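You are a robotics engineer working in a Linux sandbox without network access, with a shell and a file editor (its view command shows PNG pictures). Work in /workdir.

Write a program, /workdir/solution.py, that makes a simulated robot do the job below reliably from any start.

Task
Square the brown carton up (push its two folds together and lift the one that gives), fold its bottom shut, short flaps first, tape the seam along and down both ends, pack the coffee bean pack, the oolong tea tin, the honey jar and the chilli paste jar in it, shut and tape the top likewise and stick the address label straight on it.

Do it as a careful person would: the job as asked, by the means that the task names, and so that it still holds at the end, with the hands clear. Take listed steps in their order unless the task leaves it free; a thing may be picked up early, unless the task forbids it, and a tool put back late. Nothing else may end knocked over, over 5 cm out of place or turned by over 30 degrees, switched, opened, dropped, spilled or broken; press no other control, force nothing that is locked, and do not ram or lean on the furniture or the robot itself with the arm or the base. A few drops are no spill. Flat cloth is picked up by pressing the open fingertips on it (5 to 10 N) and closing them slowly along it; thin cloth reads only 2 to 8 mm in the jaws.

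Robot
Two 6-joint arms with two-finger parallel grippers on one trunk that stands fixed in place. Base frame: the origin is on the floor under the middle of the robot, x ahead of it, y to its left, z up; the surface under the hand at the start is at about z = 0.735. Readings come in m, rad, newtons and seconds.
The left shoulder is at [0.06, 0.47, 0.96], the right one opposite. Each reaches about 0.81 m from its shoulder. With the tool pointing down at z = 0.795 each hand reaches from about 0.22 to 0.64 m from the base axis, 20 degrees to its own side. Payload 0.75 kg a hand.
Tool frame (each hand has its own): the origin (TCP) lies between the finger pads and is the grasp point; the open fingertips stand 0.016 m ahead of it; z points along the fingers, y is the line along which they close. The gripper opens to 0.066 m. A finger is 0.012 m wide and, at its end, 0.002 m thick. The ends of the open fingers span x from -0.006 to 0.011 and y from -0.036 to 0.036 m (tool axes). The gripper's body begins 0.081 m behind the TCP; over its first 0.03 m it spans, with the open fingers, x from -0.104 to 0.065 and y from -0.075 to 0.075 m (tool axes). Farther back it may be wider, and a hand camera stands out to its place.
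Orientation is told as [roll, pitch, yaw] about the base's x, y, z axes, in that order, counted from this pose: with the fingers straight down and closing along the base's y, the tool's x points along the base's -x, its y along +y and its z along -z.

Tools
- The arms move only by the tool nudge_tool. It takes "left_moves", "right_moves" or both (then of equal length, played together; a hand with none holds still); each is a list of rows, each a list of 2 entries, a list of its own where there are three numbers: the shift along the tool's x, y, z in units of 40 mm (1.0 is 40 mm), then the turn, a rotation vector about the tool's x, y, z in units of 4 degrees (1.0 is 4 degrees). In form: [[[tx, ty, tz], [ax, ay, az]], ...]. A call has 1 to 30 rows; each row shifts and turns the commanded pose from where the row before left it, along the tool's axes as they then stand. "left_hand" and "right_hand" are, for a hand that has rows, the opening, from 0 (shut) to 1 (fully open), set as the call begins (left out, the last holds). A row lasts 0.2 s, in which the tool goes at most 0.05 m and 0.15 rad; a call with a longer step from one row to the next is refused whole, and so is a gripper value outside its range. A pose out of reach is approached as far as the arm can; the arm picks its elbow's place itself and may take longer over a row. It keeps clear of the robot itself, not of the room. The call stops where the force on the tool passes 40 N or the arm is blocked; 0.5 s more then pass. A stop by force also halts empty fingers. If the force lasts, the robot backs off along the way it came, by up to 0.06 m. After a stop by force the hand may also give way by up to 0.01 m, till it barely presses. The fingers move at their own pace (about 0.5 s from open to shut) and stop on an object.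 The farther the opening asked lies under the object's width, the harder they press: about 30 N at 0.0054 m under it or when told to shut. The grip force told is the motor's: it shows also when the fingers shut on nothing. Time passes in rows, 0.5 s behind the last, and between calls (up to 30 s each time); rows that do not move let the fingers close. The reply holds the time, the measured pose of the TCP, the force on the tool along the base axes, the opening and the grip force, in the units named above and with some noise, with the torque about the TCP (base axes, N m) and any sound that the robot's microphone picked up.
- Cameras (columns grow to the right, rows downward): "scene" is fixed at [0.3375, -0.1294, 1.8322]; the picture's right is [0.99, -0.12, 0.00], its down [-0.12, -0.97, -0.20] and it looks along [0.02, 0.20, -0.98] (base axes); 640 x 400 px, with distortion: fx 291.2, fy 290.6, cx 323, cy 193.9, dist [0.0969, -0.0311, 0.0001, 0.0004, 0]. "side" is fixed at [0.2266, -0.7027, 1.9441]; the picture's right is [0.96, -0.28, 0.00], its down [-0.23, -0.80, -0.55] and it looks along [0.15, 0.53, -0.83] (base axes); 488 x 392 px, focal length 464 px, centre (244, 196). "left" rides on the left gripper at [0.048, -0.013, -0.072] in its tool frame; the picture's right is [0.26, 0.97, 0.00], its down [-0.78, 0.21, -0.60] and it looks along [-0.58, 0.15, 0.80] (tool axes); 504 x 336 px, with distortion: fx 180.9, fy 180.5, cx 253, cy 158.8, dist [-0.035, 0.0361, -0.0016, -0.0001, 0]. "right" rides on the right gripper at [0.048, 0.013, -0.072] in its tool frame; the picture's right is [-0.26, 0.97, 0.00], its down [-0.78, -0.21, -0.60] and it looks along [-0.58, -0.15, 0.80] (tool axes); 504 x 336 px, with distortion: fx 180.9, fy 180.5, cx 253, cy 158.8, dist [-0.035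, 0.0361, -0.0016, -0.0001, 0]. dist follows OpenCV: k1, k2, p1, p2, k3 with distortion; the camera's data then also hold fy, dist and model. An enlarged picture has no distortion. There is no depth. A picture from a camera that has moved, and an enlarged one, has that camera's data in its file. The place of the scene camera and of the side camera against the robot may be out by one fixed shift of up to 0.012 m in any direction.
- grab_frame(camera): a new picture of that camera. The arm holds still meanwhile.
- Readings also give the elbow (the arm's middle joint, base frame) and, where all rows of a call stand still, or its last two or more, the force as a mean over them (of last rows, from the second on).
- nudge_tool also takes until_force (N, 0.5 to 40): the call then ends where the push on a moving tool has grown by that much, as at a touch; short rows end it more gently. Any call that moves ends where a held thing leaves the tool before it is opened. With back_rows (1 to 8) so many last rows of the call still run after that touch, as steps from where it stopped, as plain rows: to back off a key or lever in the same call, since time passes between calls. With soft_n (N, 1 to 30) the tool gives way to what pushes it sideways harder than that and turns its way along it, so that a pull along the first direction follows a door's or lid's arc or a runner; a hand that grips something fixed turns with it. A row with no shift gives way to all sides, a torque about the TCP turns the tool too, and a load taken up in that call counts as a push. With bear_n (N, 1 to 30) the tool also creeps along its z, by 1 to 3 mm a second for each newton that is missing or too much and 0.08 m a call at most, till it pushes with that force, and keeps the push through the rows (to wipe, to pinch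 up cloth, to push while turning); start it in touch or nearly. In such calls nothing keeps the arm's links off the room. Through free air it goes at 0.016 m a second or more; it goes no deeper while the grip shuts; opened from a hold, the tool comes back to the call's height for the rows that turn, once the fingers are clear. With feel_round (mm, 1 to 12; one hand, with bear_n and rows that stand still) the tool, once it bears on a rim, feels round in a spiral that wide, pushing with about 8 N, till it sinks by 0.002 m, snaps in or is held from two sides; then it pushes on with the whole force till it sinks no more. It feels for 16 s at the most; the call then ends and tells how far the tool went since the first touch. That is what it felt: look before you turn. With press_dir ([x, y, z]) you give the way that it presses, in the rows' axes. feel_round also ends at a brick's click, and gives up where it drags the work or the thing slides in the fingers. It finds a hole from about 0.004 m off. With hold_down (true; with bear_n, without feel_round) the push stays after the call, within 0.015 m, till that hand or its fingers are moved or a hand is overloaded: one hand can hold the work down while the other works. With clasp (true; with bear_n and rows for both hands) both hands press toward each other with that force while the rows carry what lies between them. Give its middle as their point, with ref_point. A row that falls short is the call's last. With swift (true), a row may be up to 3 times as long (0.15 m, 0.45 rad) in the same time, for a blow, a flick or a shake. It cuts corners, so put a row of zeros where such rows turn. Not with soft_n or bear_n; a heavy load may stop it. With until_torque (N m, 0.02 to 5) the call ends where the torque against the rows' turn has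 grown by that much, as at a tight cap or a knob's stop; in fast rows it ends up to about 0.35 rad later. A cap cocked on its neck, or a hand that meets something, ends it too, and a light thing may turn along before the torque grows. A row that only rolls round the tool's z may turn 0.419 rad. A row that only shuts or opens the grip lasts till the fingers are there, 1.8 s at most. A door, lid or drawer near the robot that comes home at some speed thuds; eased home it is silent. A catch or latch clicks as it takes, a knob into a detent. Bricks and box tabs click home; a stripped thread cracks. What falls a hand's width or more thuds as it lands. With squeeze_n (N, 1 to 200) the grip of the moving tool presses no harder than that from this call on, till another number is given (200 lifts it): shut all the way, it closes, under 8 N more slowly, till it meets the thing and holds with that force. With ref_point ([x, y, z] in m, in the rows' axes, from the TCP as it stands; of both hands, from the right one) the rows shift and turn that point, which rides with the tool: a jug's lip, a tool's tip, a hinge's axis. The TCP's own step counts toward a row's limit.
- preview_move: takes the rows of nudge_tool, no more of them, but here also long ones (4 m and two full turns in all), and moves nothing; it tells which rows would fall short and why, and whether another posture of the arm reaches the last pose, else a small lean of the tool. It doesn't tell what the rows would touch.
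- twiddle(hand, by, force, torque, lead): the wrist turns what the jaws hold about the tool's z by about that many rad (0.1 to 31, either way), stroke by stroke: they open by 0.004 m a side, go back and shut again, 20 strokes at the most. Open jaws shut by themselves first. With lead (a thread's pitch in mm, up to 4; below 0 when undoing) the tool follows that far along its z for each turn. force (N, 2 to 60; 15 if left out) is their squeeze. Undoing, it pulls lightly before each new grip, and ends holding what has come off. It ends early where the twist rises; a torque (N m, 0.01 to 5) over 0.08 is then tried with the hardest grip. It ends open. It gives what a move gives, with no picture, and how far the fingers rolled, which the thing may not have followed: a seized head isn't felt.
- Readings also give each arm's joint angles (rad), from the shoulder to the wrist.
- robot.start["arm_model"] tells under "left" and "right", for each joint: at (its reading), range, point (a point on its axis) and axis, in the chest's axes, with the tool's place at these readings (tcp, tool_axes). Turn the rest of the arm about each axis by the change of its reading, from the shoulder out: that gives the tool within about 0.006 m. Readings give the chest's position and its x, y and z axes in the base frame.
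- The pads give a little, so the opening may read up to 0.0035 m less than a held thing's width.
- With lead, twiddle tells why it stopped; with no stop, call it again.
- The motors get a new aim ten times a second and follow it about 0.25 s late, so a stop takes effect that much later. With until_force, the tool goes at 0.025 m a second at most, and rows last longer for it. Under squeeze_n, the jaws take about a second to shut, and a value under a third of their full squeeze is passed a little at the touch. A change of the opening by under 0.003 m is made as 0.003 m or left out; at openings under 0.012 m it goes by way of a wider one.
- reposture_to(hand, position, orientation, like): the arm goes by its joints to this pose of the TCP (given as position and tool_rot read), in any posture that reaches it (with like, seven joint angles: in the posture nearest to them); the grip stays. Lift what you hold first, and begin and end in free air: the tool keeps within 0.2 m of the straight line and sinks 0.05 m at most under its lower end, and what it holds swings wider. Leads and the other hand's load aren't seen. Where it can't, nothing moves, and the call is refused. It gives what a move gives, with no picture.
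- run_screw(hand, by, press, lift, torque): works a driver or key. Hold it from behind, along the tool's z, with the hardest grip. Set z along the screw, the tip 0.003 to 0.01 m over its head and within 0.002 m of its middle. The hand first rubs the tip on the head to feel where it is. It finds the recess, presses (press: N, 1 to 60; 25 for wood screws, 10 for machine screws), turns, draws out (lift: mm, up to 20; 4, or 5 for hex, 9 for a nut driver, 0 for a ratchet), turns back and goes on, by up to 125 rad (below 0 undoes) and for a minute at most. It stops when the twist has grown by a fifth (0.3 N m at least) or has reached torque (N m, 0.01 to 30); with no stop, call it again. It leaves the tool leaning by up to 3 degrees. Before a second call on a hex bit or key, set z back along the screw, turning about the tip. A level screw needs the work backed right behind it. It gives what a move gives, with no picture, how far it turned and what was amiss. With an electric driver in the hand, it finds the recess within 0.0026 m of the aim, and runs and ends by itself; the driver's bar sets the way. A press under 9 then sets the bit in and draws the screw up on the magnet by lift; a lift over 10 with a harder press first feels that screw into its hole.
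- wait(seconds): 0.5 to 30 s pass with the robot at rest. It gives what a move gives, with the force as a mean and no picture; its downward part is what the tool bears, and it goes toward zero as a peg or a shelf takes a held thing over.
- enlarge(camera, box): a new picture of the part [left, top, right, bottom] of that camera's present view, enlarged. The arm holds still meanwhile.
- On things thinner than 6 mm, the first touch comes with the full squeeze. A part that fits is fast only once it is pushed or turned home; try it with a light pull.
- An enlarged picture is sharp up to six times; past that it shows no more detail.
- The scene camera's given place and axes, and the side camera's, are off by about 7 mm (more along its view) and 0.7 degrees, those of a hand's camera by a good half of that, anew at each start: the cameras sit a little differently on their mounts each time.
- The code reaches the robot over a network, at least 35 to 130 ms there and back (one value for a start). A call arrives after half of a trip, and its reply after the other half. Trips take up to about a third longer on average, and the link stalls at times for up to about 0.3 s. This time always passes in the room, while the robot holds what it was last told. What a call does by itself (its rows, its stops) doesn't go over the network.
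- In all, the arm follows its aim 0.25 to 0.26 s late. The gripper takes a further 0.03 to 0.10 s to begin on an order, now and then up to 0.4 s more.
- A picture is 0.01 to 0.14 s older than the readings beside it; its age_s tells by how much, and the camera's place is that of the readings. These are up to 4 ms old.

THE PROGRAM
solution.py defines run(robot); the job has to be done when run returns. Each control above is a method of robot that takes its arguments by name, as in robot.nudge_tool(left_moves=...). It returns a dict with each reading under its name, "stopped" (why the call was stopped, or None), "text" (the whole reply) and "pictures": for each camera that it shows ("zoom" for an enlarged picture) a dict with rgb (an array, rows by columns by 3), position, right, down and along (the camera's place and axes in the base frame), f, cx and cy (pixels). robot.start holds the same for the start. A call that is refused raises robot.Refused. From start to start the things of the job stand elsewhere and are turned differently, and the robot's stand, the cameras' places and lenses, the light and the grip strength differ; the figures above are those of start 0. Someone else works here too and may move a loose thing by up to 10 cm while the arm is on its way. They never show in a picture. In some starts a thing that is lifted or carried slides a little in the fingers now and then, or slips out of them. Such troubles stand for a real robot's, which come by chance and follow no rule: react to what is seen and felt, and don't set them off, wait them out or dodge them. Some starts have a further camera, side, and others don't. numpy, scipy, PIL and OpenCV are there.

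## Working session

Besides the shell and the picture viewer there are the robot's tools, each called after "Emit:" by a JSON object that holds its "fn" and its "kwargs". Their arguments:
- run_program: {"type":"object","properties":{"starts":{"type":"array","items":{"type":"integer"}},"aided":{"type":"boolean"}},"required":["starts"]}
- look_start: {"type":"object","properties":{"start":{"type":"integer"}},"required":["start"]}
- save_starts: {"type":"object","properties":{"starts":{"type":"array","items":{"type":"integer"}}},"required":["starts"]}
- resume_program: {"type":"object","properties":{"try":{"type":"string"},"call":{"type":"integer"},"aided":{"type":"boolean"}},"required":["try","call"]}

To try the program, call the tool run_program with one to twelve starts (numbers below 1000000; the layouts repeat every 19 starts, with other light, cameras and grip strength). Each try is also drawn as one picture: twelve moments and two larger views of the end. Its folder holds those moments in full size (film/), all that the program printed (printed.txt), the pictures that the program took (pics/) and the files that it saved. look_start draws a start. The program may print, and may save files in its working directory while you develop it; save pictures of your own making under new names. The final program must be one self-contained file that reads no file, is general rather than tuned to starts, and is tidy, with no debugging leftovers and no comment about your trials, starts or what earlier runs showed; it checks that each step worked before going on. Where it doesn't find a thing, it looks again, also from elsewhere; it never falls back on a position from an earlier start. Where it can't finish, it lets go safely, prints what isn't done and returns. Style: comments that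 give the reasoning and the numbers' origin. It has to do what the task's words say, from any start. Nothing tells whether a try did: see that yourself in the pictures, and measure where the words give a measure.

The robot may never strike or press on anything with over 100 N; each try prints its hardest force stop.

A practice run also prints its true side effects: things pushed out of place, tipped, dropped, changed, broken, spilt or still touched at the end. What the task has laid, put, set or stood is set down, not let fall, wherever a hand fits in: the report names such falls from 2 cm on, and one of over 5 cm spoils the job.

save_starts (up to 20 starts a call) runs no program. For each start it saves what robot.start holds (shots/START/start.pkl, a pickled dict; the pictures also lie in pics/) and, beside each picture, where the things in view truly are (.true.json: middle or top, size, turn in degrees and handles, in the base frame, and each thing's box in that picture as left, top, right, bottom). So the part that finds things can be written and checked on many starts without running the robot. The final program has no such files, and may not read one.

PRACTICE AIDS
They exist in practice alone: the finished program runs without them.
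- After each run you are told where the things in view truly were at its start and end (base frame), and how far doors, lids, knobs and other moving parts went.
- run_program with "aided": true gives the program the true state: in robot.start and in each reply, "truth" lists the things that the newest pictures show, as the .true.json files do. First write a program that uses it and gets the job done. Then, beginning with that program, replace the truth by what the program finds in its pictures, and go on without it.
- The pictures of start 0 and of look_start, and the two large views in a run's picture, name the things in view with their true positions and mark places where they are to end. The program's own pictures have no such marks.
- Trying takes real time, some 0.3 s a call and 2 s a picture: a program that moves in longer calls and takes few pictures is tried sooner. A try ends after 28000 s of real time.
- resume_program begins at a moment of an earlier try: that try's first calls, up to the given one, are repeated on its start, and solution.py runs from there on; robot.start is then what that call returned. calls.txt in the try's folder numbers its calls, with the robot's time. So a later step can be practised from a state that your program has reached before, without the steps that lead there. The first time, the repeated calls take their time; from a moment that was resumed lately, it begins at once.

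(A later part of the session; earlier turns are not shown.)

```bash
cd /workdir && wc -l src/*.py x/*.py && for L in 0 18 6 16; do echo "== $L"; grep -E "WHY|MISHAP|TROUBLE" /tmp/dry/$L/log.txt | head -8; done; cat dry
```

```text
   199 src/a_math.py
   488 src/b_rig.py
   211 src/c1_view.py
   135 src/c2_cameras.py
   152 src/c3_eyes.py
   163 src/c4_carton.py
   187 src/c5_eyes.py
   937 src/d_steps.py
    54 x/cal1.py
    45 x/cal2.py
    45 x/cal2r.py
    45 x/cal2w.py
    43 x/cal3.py
    27 x/cal4.py
    27 x/cal5.py
    28 x/cal6.py
    29 x/cal7.py
    44 x/design.py
   136 x/dev.py
   232 x/devtools.py
    16 x/ds.py
    43 x/e_clasp.py
    22 x/e_gun.py
    31 x/e_hold.py
    38 x/e_long1.py
    41 x/e_long2.py
    36 x/e_long3.py
    38 x/e_long4.py
    38 x/e_long5.py
    51 x/e_long6.py
    42 x/e_long7.py
    16 x/e_overbend.py
    19 x/e_short.py
    38 x/e_square.py
    39 x/e_square2.py
    35 x/e_stand.py
    30 x/e_t1.py
    23 x/e_tape1.py
    48 x/e_tape2.py
    18 x/e_tape3.py
    26 x/e_tape4.py
    10 x/fr.py
    13 x/fr2.py
    19 x/fr3.py
  2705 x/full.py
    12 x/k1.py
    23 x/k10.py
     8 x/k11.py
    22 x/k12.py
    12 x/k13.py
    11 x/k14.py
     6 x/k15.py
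    25 x/k16.py
    27 x/k17.py
    11 x/k18.py
    17 x/k19.py
    32 x/k2.py
    12 x/k20.py
    11 x/k21.py
    11 x/k22.py
     6 x/k23.py
     7 x/k24.py
     8 x/k25.py
    16 x/k26.py
     9 x/k27.py
     9 x/k28.py
     3 x/k3.py
    19 x/k30.py
     9 x/k31.py
     6 x/k32.py
    15 x/k33.py
    33 x/k34.py
    16 x/k35.py
     8 x/k4.py
    12 x/k5.py
    13 x/k6.py
    15 x/k7.py
    35 x/k8.py
     9 x/k9.py
    18 x/lays.py
    19 x/lib0.py
    30 x/maps.py
    12 x/plot.py
    13 x/rect.py
    13 x/sq1.py
    15 x/sq2.py
    10 x/sq3.py
     7 x/sub.py
    49 x/t1.py
    16 x/t2.py
  7352 total
== 0
== 18
   !! MISHAP tape2b the right arm finds no free way
   !! MISHAP tape2b the right arm finds no free way
   !! MISHAP tape2b the right arm finds no free way
TROUBLE tape2b could not tape2b
== 6
WHY put the tape gun back -9.02 0 | right no track [-9, -9]
   !! MISHAP tape1a there is no room or reach to put the tape gun back
WHY put the tape gun back -9.02 0 | right no track [-9, -9]
   !! MISHAP tape1b there is no room or reach to put the tape gun back
WHY put the tape gun back -9.02 0 | right no track [-9, -9]
   !! MISHAP tape2a there is no room or reach to put the tape gun back
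WHY put the tape gun back -9.02 0 | right no track [-9, -9]
   !! MISHAP tape2b there is no room or reach to put the tape gun back
== 16
   !! MISHAP tape2a the right arm finds no free way
   !! MISHAP tape2a the right arm finds no free way
   !! MISHAP tape2a the right arm finds no free way
TROUBLE tape2a could not tape2a
#!/bin/bash
# dry START... : kinematic dry run of solution.py; logs in /tmp/dry/START/log.txt
one() { mkdir -p /tmp/dry/$1; cd /tmp/dry/$1; rm -f *; DRY=1 OMP_NUM_THREADS=1 python3 -c "
import runpy,sys,time; sys.path.insert(0,'/workdir/x'); import full
t=time.time(); f=full.Fake($1); runpy.run_path('/workdir/solution.py')['run'](f)
low=[' '.join(l.split()[1:]) for l in open('log.txt') if 'CHOICE' in l and ' 1.0 ' not in l]
print('layout $1 sim %d s cpu %d s'%(f.rows*.2,time.time()-t),'; '.join(l.split(' (')[0] for l in low))" 2>&1 | tail -${T:-4} | cut -c1-${C:-400}; }
export -f one; printf '%s\n' "$@" | xargs -P2 -I{} bash -c 'one {}'
```

```bash
cd /workdir && cat src/d_steps.py | sed -n 1,480p
```

```text
# --------------------------------------------------------------------- steps

ROLLS = ((1, 1), (-1, -1), (1, -1), (-1, 1))
GUN_BALLS = np.array([[0.027 * np.cos(a), 0.027 * np.sin(a), 0, 0.027] for a in np.arange(8) * np.pi / 4]
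                     + [[u, -0.026, 0, 0.022] for u in (-0.11, -0.145, -0.175)]
                     + [[0.07, -0.035, 0, 0.025], [0.1, -0.055, 0, 0.022]])
FINGER_ENDS = np.array([[x, y, TIP] for x in (-0.006, 0.007) for y in (-0.035, -0.033, 0.033, 0.035)])
LEFT_CORNER = vec(-0.005, 0.033, TIP)
# wall angle; left hand: height, roll, tilt, swing, lean
AT_FOLD = np.array([(20, 0, -12, 28, 45, 0), (30, 0.003, -8, 28, 60, 4), (45, 0.005, 0, 22, 85, 18),
                    (60, 0.005, 0, 10, 90, 28), (75, 0.005, 0, 0, 90, 35), (88, 0.005, 0, 0, 90, 40)])
ALONG = 0, -0.03, 0.03
SQUEEZES = list(product((0, 0.03, 0.06, 0.09), ALONG, (1, -1)))
BOTTOM_UP, UPRIGHT = 0.912, 0.838
FORK = 0.04


def left_at_fold(along, angle, gap, least=0.0):
    low, roll, tilt, swing, lean = (np.interp(angle, AT_FOLD[:, 0], column) for column in AT_FOLD.T[1:])
    across = rot_z(-swing * DEG) @ -Y
    axes = rot_x(-lean * DEG) @ axes_zy(across * np.tan(tilt * DEG) - Z, -across) @ rot_y(roll * DEG)
    return posed(axes, LEFT_CORNER, vec(along, gap, max(low, least) - ((FINGER_ENDS - LEFT_CORNER) @ axes[2]).min()))


def outer_tip(roll):
    return vec(0, -0.033 * roll, TIP)


def right_fold(along, angle, reach=0.15):
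    return vec(along, -0.22, CARD) + rot_x(-angle * DEG) @ -Y * reach


def right_at_fold(along, angle, gap, roll):
    return posed(axes_zx(Y * np.tan(15 * DEG) - Z, -X * roll), outer_tip(roll), right_fold(along, angle, 0.152 + gap))


def at_folds(fold, option, angle, gap, up=0.0):
    shift, along, roll = option
    fold = shifted(fold, Z * up - Y * shift * max(angle - 25, 0) / 35)
    return {"left": compose(fold, left_at_fold(along, angle, gap)),
            "right": compose(fold, right_at_fold(along, angle, min(gap, -0.008) if angle > 40 else gap, roll))}


def squeezing(fold, option):
    stops = ((2, 0.008, 0.05), (2, 0.006), (2, -0.007), (20, -0.012), (30, -0.009), (45, -0.004), (60, -0.002),
             (45, -0.005), (30, -0.005), (20, -0.004), (20, 0.008), (20, 0.01, 0.06))
    return by_hand([at_folds(fold, option, *stop) for stop in stops])


def astride(along, angle, gap, roll, tilt, pitch):
    axes = rot_y(-pitch * DEG) @ axes_zx(Y * np.tan(tilt * DEG) - Z, -X * roll)
    fold = right_fold(along, angle)
    edge = fold + rot_x(-angle * DEG) @ -Z * CARD
    z = fold[2] + CARD - FORK * axes[2, 1] * roll + 0.006 * abs(axes[2, 0])
    slope = min(-axes[1, 2] / axes[2, 2], 1 / np.tan(angle * DEG))
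    return posed(axes, vec(0, -FORK / 2 * roll, TIP), vec(along, edge[1] + max(edge[2] - z, 0) * slope - gap, z))


def aimed(head, dip, roll):
    return axes_zx(rot_z(head * DEG) @ rot_y(dip * DEG) @ X, roll * Z)


def tip_at(frame, axes, at):
    return compose(frame, posed(axes, POINT, at))


def drawn_back(pose, distance):
    return shifted(pose, -pose[1][:, 2] * distance)


def flap_push(top, out, head, along, roll, angles, steepest=50):
    return [tip_at(top, aimed(head, np.clip(28 + a / 4, 28, steepest), roll),
                   on_flap(out, a, 0.06 - 0.008 * np.clip(a / 90, 0, 1)) + along) for a in angles]


def by_hand(stops):
    """Routes out of a list of stops, each a pose for both hands."""
    return {hand: [stop[hand] for stop in stops] for hand in HANDS}


class Job:
    def __init__(self, rig, eyes):
        self.rig, self.eyes = rig, eyes
        self.busy = ()                  # the hands that must stay where they are
        self.looked = None              # what was looked at last, and the robot's time then
        self.grasp = None               # while the gun is held: the tool's pose in its frame
        self.gun_home, self.gun_put_back = None, True
        self.packed, self.strips, self.turns = [], 0, 0
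        self.twist = None
        self.heights = iter((0, -0.001, 0.0007) * 9)

    def look(self, name, wide=False):
        """Finds a thing: with the hands out of the way, else widely with the arms parked, else from a hand's camera."""
        rig, eyes = self.rig, self.eyes
        if self.looked != (name, rig.reading["time"]):
            free = [hand for hand in HANDS if hand not in self.busy]
            for hand in free:
                self.step_aside(hand, name)
            if wide or not eyes.find(name, eyes.view_of(name, False), False):
                self.park(*free)
                if not eyes.find(name, eyes.view_of(name, True), True) and not any(self.look_from(hand, name) for hand in free):
                    raise Trouble(f"the {name} is not to be found")
            self.looked = name, rig.reading["time"]
        return eyes.carton.top if name == "carton" else eyes.at[name]

    def step_aside(self, hand, name):
        """Takes a hand out to its side if it hides a thing from the scene camera."""
        rig, arm = self.rig, self.rig.arms[hand]

        def hides(q):
            return self.eyes.hides(rig.arm_balls(hand, q), name) > 0.05

        rig.withdraw(hand)
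        if not hides(arm.goal):
            return
        for out, back, up in product((0.07, 0.14, 0.22), (0, -0.07), (0.02, 0.07)):
            end = shifted(rig.goal(hand), vec(back, out * SIDE[hand], up))
            track = arm.track(rig.sample({hand: [end]}, 0.035, 0.12)[hand], arm.goal)
            if track and not hides(track[-1]) and rig.gaps(hand, track).min() > 0.015 and rig.follow({hand: track}):
                return
        self.park(hand)

    def look_from(self, hand, name):
        """Looks for a thing with a hand's camera, from 0.35 m off."""
        rig, eyes = self.rig, self.eyes
        target = eyes.carton.lid()[0][0] if name == "carton" else eyes.at[name][0]
        ahead = place(eyes.cameras.mount[hand], vec(0, -0.14, 0.32))        # in the picture's upper part, over the fingers
        head = heading(target - SHOULDER[hand]) / DEG
        try:
            rig.enter(list(product((70, 55, 40), (1, -1))), lambda option: {hand: [posed(aimed(head, *option), ahead, target)] * 2}, "look")
        except Trouble:
            return False
        view = eyes.close_up(hand)
        return eyes.find(name, view, True, wood_tints(Plan([view], vec(*target[:2], TABLE), (0.3, 0.3))))

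    def begin(self, name, options, routes_of, what, opening, skip=()):
        """Looks at a thing and takes the hands to the start of the best of its routes: anew, if it has moved by then.

        The check with the hands over it is the less sure one; where a second look refutes it, it is not made again."""
        seen = None
        for _ in range(4):
            pose = self.look(name)
            option, routes = self.rig.enter(options, partial(routes_of, pose), what, (name, *skip), opening)
            if seen and apart(seen, pose)[0] < 0.004 or not self.eyes.moved(name, next(iter(routes))):
                self.rig.settle(*routes, rounds=3)
                return pose, option, routes
            seen, self.looked = pose, None
        raise Trouble(f"the {name} does not stay in its place")

    def seen(self):
        self.look("carton")
        return self.eyes.carton

    def play(self, routes, first, last=None, **how):
        return self.rig.move({hand: route[first:last] for hand, route in routes.items()}, **how)

    def park(self, *hands):
        """Takes hands out to their own side, where they hide nothing from the scene camera."""
        rig = self.rig
        for hand in hands:
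            side = SIDE[hand]
            if norm(rig.goal(hand)[0] - vec(0.14, 0.7 * side, 1.12)) > 0.01:
                rig.enter((0.8, 0, 1.6), lambda yaw: {hand: [(vec(0.14, 0.7 * side, 1.12), rot_z(yaw * side) @ DOWN)] * 2}, "park")

    def get_ready(self):
        """Calibrates arms and cameras against each other, and finds the things."""
        rig, cameras = self.rig, self.eyes.cameras
        # Until then the hands' places are some centimetres in doubt: they keep over all that stands on the table.
        rig.room.put("all", BASE, (vec(0.6, 0, 0.78), vec(0.6, 1, 0.05)), (vec(0.8, 0, 0.87), vec(0.17, 0.8, 0.17)),
                     (vec(0.8, 0.8, 1), vec(0.31, 0.29, 1)))
        self.park(*HANDS)
        table, heights = self.eyes.take_stock()
        looks = []
        for hand in HANDS:
            for q in cameras.POSTURES:
                if rig.gaps(hand, [q], HANDS)[0] > 0.015:
                    rig.travel(hand, q)
                    looks.append((hand, *cameras.from_hand(hand), rig.arms[hand].way.copy()))
            self.park(hand)
        sights, left = cameras.calibrate(table, heights, looks)
        if left > 0.4 * DEG or min(sum(sight[0] == hand for sight in sights) for hand in HANDS) < 6:
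            raise Trouble("the cameras do not agree on where the arms are")
        rig.room.remove("all")
        self.eyes.take_stock()

    def work_place(self, taping=False):
        """Where the standing carton is worked on."""
        at = {name: pose[0][1] for name, pose in self.eyes.at.items()}
        height = self.eyes.carton.top[0][2] if not self.eyes.carton.lies() else BOTTOM_UP
        y = max(0.02, at["label"] + 0.4 if height < 0.9 else 0)
        if not taping:
            y = min(y, 0.09, *(at[name] - 0.31 for name in GOODS if name not in self.packed))
        x = max(0.4, self.eyes.corner[0] + 0.085)
        return vec(x, max(y, at["gun"] + 0.2, x - 0.415), height), np.eye(3)

    # ------------------------------------------------------------ squaring

    def make_room(self):
        """Slides the flat carton, under two fingertips, to where both hands fit at its folds."""
        rig, eyes = self.rig, self.eyes
        fold = Y * FLAT[1] - Z * FLAT[2], np.eye(3)
        folds = np.array([[x, y, 0, 0] for x in np.linspace(-FLAT[0], FLAT[0], 26) for y in (-FLAT[1], FLAT[1])])
        hands = np.concatenate([balls_at(pose, hand_balls(MAX_OPENING)) for along in ALONG for stop in ((2, 0.006), (30, -0.008))
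                                for pose in at_folds(fold, (0, along, 1), *stop).values()])

        def merit(flat):
            return rig.best(SQUEEZES, partial(squeezing, compose(flat, fold)), ("carton", "table"), MAX_OPENING, enough=0.7)[0]

        def gaps(flats, balls):
            return rig.room.gaps(np.array([balls_at(flat, balls) for flat in flats]), ("carton", "table"))

        def fit(flats):
            return np.minimum(gaps(flats, hands).reshape(len(flats), len(ALONG), -1).min(2).max(1), 0.012)

        def target(flat):
            changes = np.array(list(product(np.arange(-4, 6) * 0.015, np.arange(-4, 6) * 0.01, np.arange(-6, 7) * 3 * DEG)))
            flats = [nudged(flat, change) for change in changes]
            x, yaw = flat[0][0] + changes[:, 0], heading(flat[1][:, 0]) + changes[:, 2]
            # On its way the carton must come no nearer to its neighbours than it is, or than 5 mm.
            room = min(gaps([flat], folds).min(), 0.005)
            brush = np.min([gaps([nudged(flat, change * t) for change in changes], folds).min(1) - room for t in (0.2, 0.4, 0.7, 1)], axis=0)
            worth = (fit(flats) + 3 * np.minimum(brush, 0) - np.abs(np.clip(x, max(0.365, eyes.corner[0] + 0.1), 0.47) - x)
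                     - 0.03 * (np.hypot(*changes.T[:2]) + np.abs(x - 0.45) / 2) - 0.005 * (np.abs(changes[:, 2]) + np.abs(yaw)))
            # That is a quick guess. The best places by it are tried with the whole move, and the arms' reach.
            best = -np.inf, flat
            for index in np.argsort(-worth)[:40]:
                if best[0] < worth[index] + 0.0084:
                    best = max(best, (worth[index] + 0.012 * min(merit(flats[index]), 0.7), flats[index]), key=lambda pair: pair[0])
            return best[1]

        def routes_of(_, option):
            dip, rolls = option
            flat = eyes.carton.flat()
            stops = [(flat, 0.04, 0), (flat, 0.006, 0), (flat, -0.001, 3), (to, -0.001, 3), (to, 0.04, 0)]
            return {hand: [rig.pressing(hand, tip_at(BASE, aimed(-55 * side, dip, roll), place(pose, vec(-0.03, 0.15 * side, up + 0.005 - 0.002 * side))), -Z * force)
                           for pose, up, force in stops] for (hand, side), roll in zip(SIDE.items(), rolls)}

        for _ in range(3):
            flat = self.seen().flat()
            P('   FIT', fit([flat]), round(merit(flat), 2))  # DEV
            if merit(flat) > 0.55 and flat[0][0] > 0.355:
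                return
            to = target(flat)
            if max(apart(flat, to)) < 0.001:
                return
            P('   SLIDE', np.round((to[0] - flat[0]) * 1000), round((heading(to[1][:, 0]) - heading(flat[1][:, 0])) / DEG), fit([to]))  # DEV
            _, _, routes = self.begin("carton", [(82, rolls) for rolls in ROLLS], routes_of, "slide the flat carton", 0, ("table",))
            self.play(routes, 1, 2, step=0.012)
            self.play(routes, 2, 4, step=0.005)
            self.play(routes, 4, step=0.012)
            eyes.enter("carton", to)

    def square(self):
        if self.seen().skew > 83:
            self.make_room()
            self.squeeze(next(self.heights))
            self.park(*HANDS)
        if self.seen().skew < 83:
            self.open_out()

    def squeeze(self, higher):
        rig, eyes = self.rig, self.eyes
        raised = {hand: 0.0 for hand in HANDS}

        def hands(option, *stop):
            return {hand: shifted(pose, Z * raised[hand]) for hand, pose in at_folds(eyes.carton.left_fold(), option, *stop).items()}

        def routes_of(_, option):
            routes = squeezing(eyes.carton.left_fold(), option)
            return {hand: [shifted(pose, Z * raised[hand]) for pose in route] for hand, route in routes.items()}

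        _, option, _ = self.begin("carton", SQUEEZES, routes_of, "squeeze the folds", MAX_OPENING, ("table",))
        points = {"left": LEFT_CORNER, "right": outer_tip(option[2])}

        def span():
            return norm(np.subtract(*(place(rig.pose(hand), points[hand]) for hand in HANDS)))

        def told():  # DEV
            return round(span() * 1000, 1), *[np.round(rig.miss(hand, points[hand]) * 1000, 1) for hand in HANDS], *[np.round(rig.force(hand)) for hand in HANDS]  # DEV

        rig.move(hands(option, 2, 0.007, 0.012), step=0.015)
        rig.settle(*HANDS)
        touch = hands(option, 2, 0.006)
        touch["right"] = shifted(touch["right"], -Z * 0.0078)
        rig.move({hand: shifted(pose, -Z * 0.004) for hand, pose in touch.items()}, step=0.005)
        for hand, more in (("left", 0.0005), ("right", higher)):
            raised[hand] = np.clip(place(rig.pose(hand), points[hand])[2] - place(touch[hand], points[hand])[2], -0.003, 0.003) + more
        rig.move(hands(option, 2, 0.003), step=0.005)
        for hand in HANDS:
            rig.settle(hand, point=points[hand], within=vec(0.002, 0.0015, 0.0006), rounds=8)
        P('   SET', np.round([raised[hand] * 1000 for hand in HANDS], 1), *told())  # DEV
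        rig.swivel({hand: -eyes.carton.top[1][:, 1] * side * 0.01 for hand, side in SIDE.items()})
        flat = span()
        P('   FLAT', *told())  # DEV
        if DRY: flat = 0.37  # DEV
        push, opened = 0.007, False
        while not opened and flat > 0.361 and push < 0.04 and abs(rig.force("right")[1]) < 27:
            push += 0.005
            raised["left"] += 0.001 + np.clip((rig.force("left")[2] - 6) / 3000, -0.002, 0.005)
            try:
                for angle in (8, 20):
                    rig.move(hands(option, angle, -push), step=0.008)
            except Stop:
                break
            P('   PUSH', round(push * 1000), round(raised["left"] * 1000, 1), *told())  # DEV
            opened = flat - span() > 0.0023
            if DRY: opened, flat = True, span() + 0.005  # DEV
        self.eyes.note("20")  # DEV
        raised["left"] = 0.0
        if opened and flat - span() < 0.02:
            routes = routes_of(None, option)
            self.play(routes, 3, 7, step=0.006)
            self.eyes.note("60")  # DEV
            self.play(routes, 7, step=0.008)
            eyes.expect_lying(eyes.carton.left_fold(), 70)
        else:
            rig.move(by_hand([hands(option, *stop) for stop in ((12, -0.008), (1, -0.005), (2, 0.006), (2, 0.008, 0.05))]), step=0.006)

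    def open_out(self):
        rig, eyes = self.rig, self.eyes

        def fold_at(shift):
            return shifted(eyes.carton.left_fold(), Y * (0.004 - shift))

        def together(option, angle, down=-1.0, away=0.0, up=0.0):
            shift, along, roll, tilt, pitch = option
            start = np.clip(90 - eyes.carton.skew, 10, 80)
            angle, steep = max(angle, start), max(start, 42)
            fold = shifted(fold_at(shift * np.clip((angle - steep) / (85 - steep), 0, 1)), Z * up)
            high, slope = np.interp(angle, (22, 42, 60, 90), (0.0055, 0.0095, 0.014, 0.03)), max(angle, 35) * DEG
            left = left_at_fold(along, angle, (CARD - (high - CARD) * np.cos(slope)) / np.sin(slope), high)
            right = astride(along, angle, away, roll, tilt, pitch * min(angle / 90, 1) ** 2)
            spring = Y * np.interp(angle, (start, 99), (0, 4))
            return {"left": rig.pressing("left", compose(fold, left), -spring), "right": rig.pressing("right", compose(fold, right), spring - Z * down)}

        def alone(option, angle, down, more=0.0):
            shift, along, roll, tilt, pitch = option
            arc = right_fold(0, angle) - right_fold(0, 99) + Y * more - Z * (MAX_OPENING - FORK) / 2 * np.sin(tilt * DEG)
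            return rig.pressing("right", compose(fold_at(shift), shifted(astride(along, 99, 0, roll, tilt, pitch), arc)), Y * 2 * (down > 2) - Z * down)

        def back(option, more):
            way = [alone(option, *stop, more) for stop in ((122, 1.5), (110, 1), (98, 0), (90, -1))]
            return way + [shifted(way[-1], Z * 0.045)]

        def routes_of(_, option):
            stops = (0, -1, 0.016, 0.05), (0, -1, 0.016), (0, -1, -0.005), (30, -1, -0.006), (42, 0, -0.003), (56, 0.5), (70, 1.5), (85, 3), (92, 5), (99, 7)
            routes = by_hand([together(option, *stop) for stop in stops])
            routes["left"] += [drawn_back(routes["left"][-1], 0.025), shifted(drawn_back(routes["left"][-1], 0.07), Z * 0.03)]
            routes["right"] += [alone(option, *stop) for stop in ((99, 7), (108, 5), (118, 3.5), (127, 3), (135, 3))] + back(option, 0)
            return routes

        def is_free(shift):
            walls = [[x, y + np.cos(angle * DEG) * r, np.sin(angle * DEG) * r, 0.012] for y, angle in ((0, 43), (-0.22, 100))
                     for x in np.linspace(-0.13, 0.13, 10) for r in np.linspace(0.03, 0.155, 7)]
            return fold_at(shift)[0][1] > 0.03 and rig.room.gaps(balls_at(fold_at(shift), np.array(walls)), ("carton", "table")).min() > 0

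        wanted = eyes.carton.left_fold()[0][1] - 0.11 - self.work_place()[0][1]
        shifts = sorted(filter(is_free, np.arange(0, 0.125, 0.015)), key=lambda s: abs(s - wanted)) or [0.06]
        options = [(shift, along, *right) for shift in shifts for along in ALONG for right in ((1, 20, 12), (1, 20, 25), (1, 28, 25), (1, 22, 0), (-1, 22, 25))]
        _, option, routes = self.begin("carton", options, routes_of, "open the carton out", MAX_OPENING, ("table",))
        self.play(routes, 1, 2, step=0.012, opening={"right": FORK})
        rig.settle(*HANDS, point=LEFT_CORNER, within=0.001)
        self.eyes.note("42")  # DEV
        self.play(routes, 2, 10, step=0.006)
        rig.move({"right": routes["right"][10]}, step=0.003, opening={"right": MAX_OPENING})
        self.eyes.note("42")  # DEV
        rig.move({"left": routes["left"][10:]}, step=0.012)
        eyes.expect_lying(fold_at(option[0]), -5)
        self.park("left")
        self.eyes.note("alone")  # DEV
        if DRY: rig.miss = lambda *_: vec(0, 0, 1)  # DEV
        if rig.miss("right")[2] < 0.005:
            rig.move({"right": shifted(rig.goal("right"), Z * 0.06)})
            eyes.expect_lying(fold_at(option[0]), 65)
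            return
        rig.move({"right": routes["right"][11:15]}, step=0.006)
        if DRY: del rig.miss  # DEV
        more = 0.0
        while rig.pose("right")[0][2] > alone(option, 133, 0)[0][2] and more < 0.04:
            if DRY: break  # DEV
            more += 0.007
            rig.move({"right": alone(option, 135, 3, more)}, step=0.005)
        P('   MORE', more, round((rig.pose("right")[0][2] - alone(option, 135, 0)[0][2]) * 1000, 1))  # DEV
        self.eyes.note("137")  # DEV
        rig.move({"right": back(option, more)}, step=0.007)
        eyes.expect_lying(fold_at(option[0] - more - 0.01), 3)

    def line_up(self):
        """Pushes the lying carton by its upper flap's edge to where the hands have room between it and the robot."""
        def plan(top):
            shift = 0.462 - 0.05 * (top[0][1] + LONG) - top[0][0]
            out = -X if shift > -0.03 else X
            return [(out, Y * 0.07), (out, -Y * 0.07)], -heading(top[1][:, 0]), X * (max(shift, 0.004) if shift > -0.03 else shift)

        for _ in range(3):
            _, askew, shift = plan(self.seen().lid()[0])
            if 0 < shift[0] < 0.008 and abs(askew) < 7 * DEG:
                return
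            self.push(plan)

    # --------------------------------------------------------------- flaps

    def fold_short(self, start=-25):
        def routes_of(top, rolls):
            return {hand: flap_push(top, Y * side, -90 * side, 0, roll, (start, 0, 30, 60, 90, 97, 70, 25), 45)
                    for (hand, side), roll in zip(SIDE.items(), rolls)}

        _, _, routes = self.begin("carton", ROLLS, routes_of, "fold the short flaps", 0)
        self.play(routes, 1, 6, step=0.01)
        self.play(routes, 6, step=0.015)
        self.eyes.expect(upper=(*self.eyes.carton.upper[:2], 46, 46))

    def fold_long(self):
        rig = self.rig

        def fork(angle, roll):
            return posed(aimed(-90, 45, roll), POINT, on_flap(Y, angle, 0.035, 0.006) + X * WIDE)

        def routes_of(top, rolls):
            right = [tip_at(top, aimed(90, 45, rolls[1]), on_flap(-Y, a, 0.05, 0.006) - X * 0.03) for a in (-10, 36, 66, 93)]
            left = [shifted(fork(-10, rolls[0]), Y * 0.03)] + [fork(a, rolls[0]) for a in (30, 60, 87)]
            return {"left": [compose(top, p) for p in left + [with_flap(X, 40, left[-1])]], "right": right}

        top, rolls, routes = self.begin("carton", ROLLS, routes_of, "take the far flap", 0.025)
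        rig.grip({"right": 0}, rows=1)
        self.play(routes, 1, 4, step=0.008)
        rig.settle(*HANDS, rounds=2)
        rig.take(["left"], CARD)
        self.eyes.note("forked")  # DEV

        def turned(*angles):
            return [compose(top, with_flap(X, a, fork(87, rolls[0]))) for a in angles]

        rig.move({"left": turned(10, 20, 30, 41)}, step=0.005, turn=0.06)
        rig.move({"right": shifted(rig.goal("right"), top[1] @ vec(-0.01, -0.08, 0.05))}, step=0.015)
        self.eyes.expect(upper=(35, 0, 87, 50))
        self.eyes.note("right off")  # DEV

        def near(option):
            return {"right": flap_push(top, -X, option[0], Y * 0.055, option[1], (-25, 0, 25, 50, 70, 90))}

        _, routes = rig.enter([(head, roll) for head in (50, 60, 40, 70) for roll in (-1, 1)], near, "fold the near flap", ("carton", "left"), 0)
        rig.settle("right", rounds=3)
        self.play(routes, 1, step=0.008)
        rig.move({"right": shifted(rig.goal("right"), -Z * 0.02)}, step=0.008)
        self.eyes.note("near shut")  # DEV
        rig.move({"left": turned(25, 10)}, step=0.008)
        rig.release(0.022)
        rig.move({"left": drawn_back(rig.goal("left"), 0.09)}, step=0.012)
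        self.eyes.expect(upper=(15, 90, 90, 90))

        def far(option):
            return {"left": flap_push(top, X, option[0], Y * 0.088, option[1], (-22, 0, 25, 50, 70, 90, 100))}

        _, pushed = rig.enter([(head, roll) for head in (-110, -100, -90, -80) for roll in (-1, 1)], far, "fold the far flap", ("carton", "right"), 0)
        rig.settle("left", rounds=3)
        self.play(pushed, 1, step=0.008)
        self.eyes.note("far shut")  # DEV
        rig.move({"right": routes["right"][:2:-1], "left": pushed["left"][5:2:-1]}, step=0.012)
        rig.move({hand: shifted(rig.goal(hand), Z * 0.05 + Y * side * 0.05) for hand, side in SIDE.items()})
        self.eyes.expect(upper=(48, 48, 60, 60))

    def bend_long(self, start, end, rest):
        """Two fingertips push the long flaps from the angle `start` to `end`; the pushes cancel, so the carton stays."""
        sense = np.sign(start - end)

        def routes_of(top, option):
            dip, rolls = option
            arc = [(a, 0.06) for a in np.r_[start + 18 * sense, np.linspace(start, end, 5), np.linspace(end, start, 4)[1:3]]]
            return {hand: [shifted(tip_at(top, aimed(-90 * side, dip, roll), on_flap(X * side, a, r, -0.007 * sense) + Y * side * 0.004), Z * up)
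                           for (a, r), up in zip([arc[0]] + arc + [arc[-1]], [0.045] + [0] * len(arc) + [0.06])]
                    for (hand, side), roll in zip(SIDE.items(), rolls)}

        _, _, routes = self.begin("carton", [(dip, rolls) for dip in (50, 42) for rolls in ROLLS], routes_of, "bend the long flaps", 0)
        self.play(routes, 1, 7, step=0.008)
        self.play(routes, 7, step=0.012)
        self.eyes.expect(upper=(rest, rest, *self.eyes.carton.upper[2:]))
```

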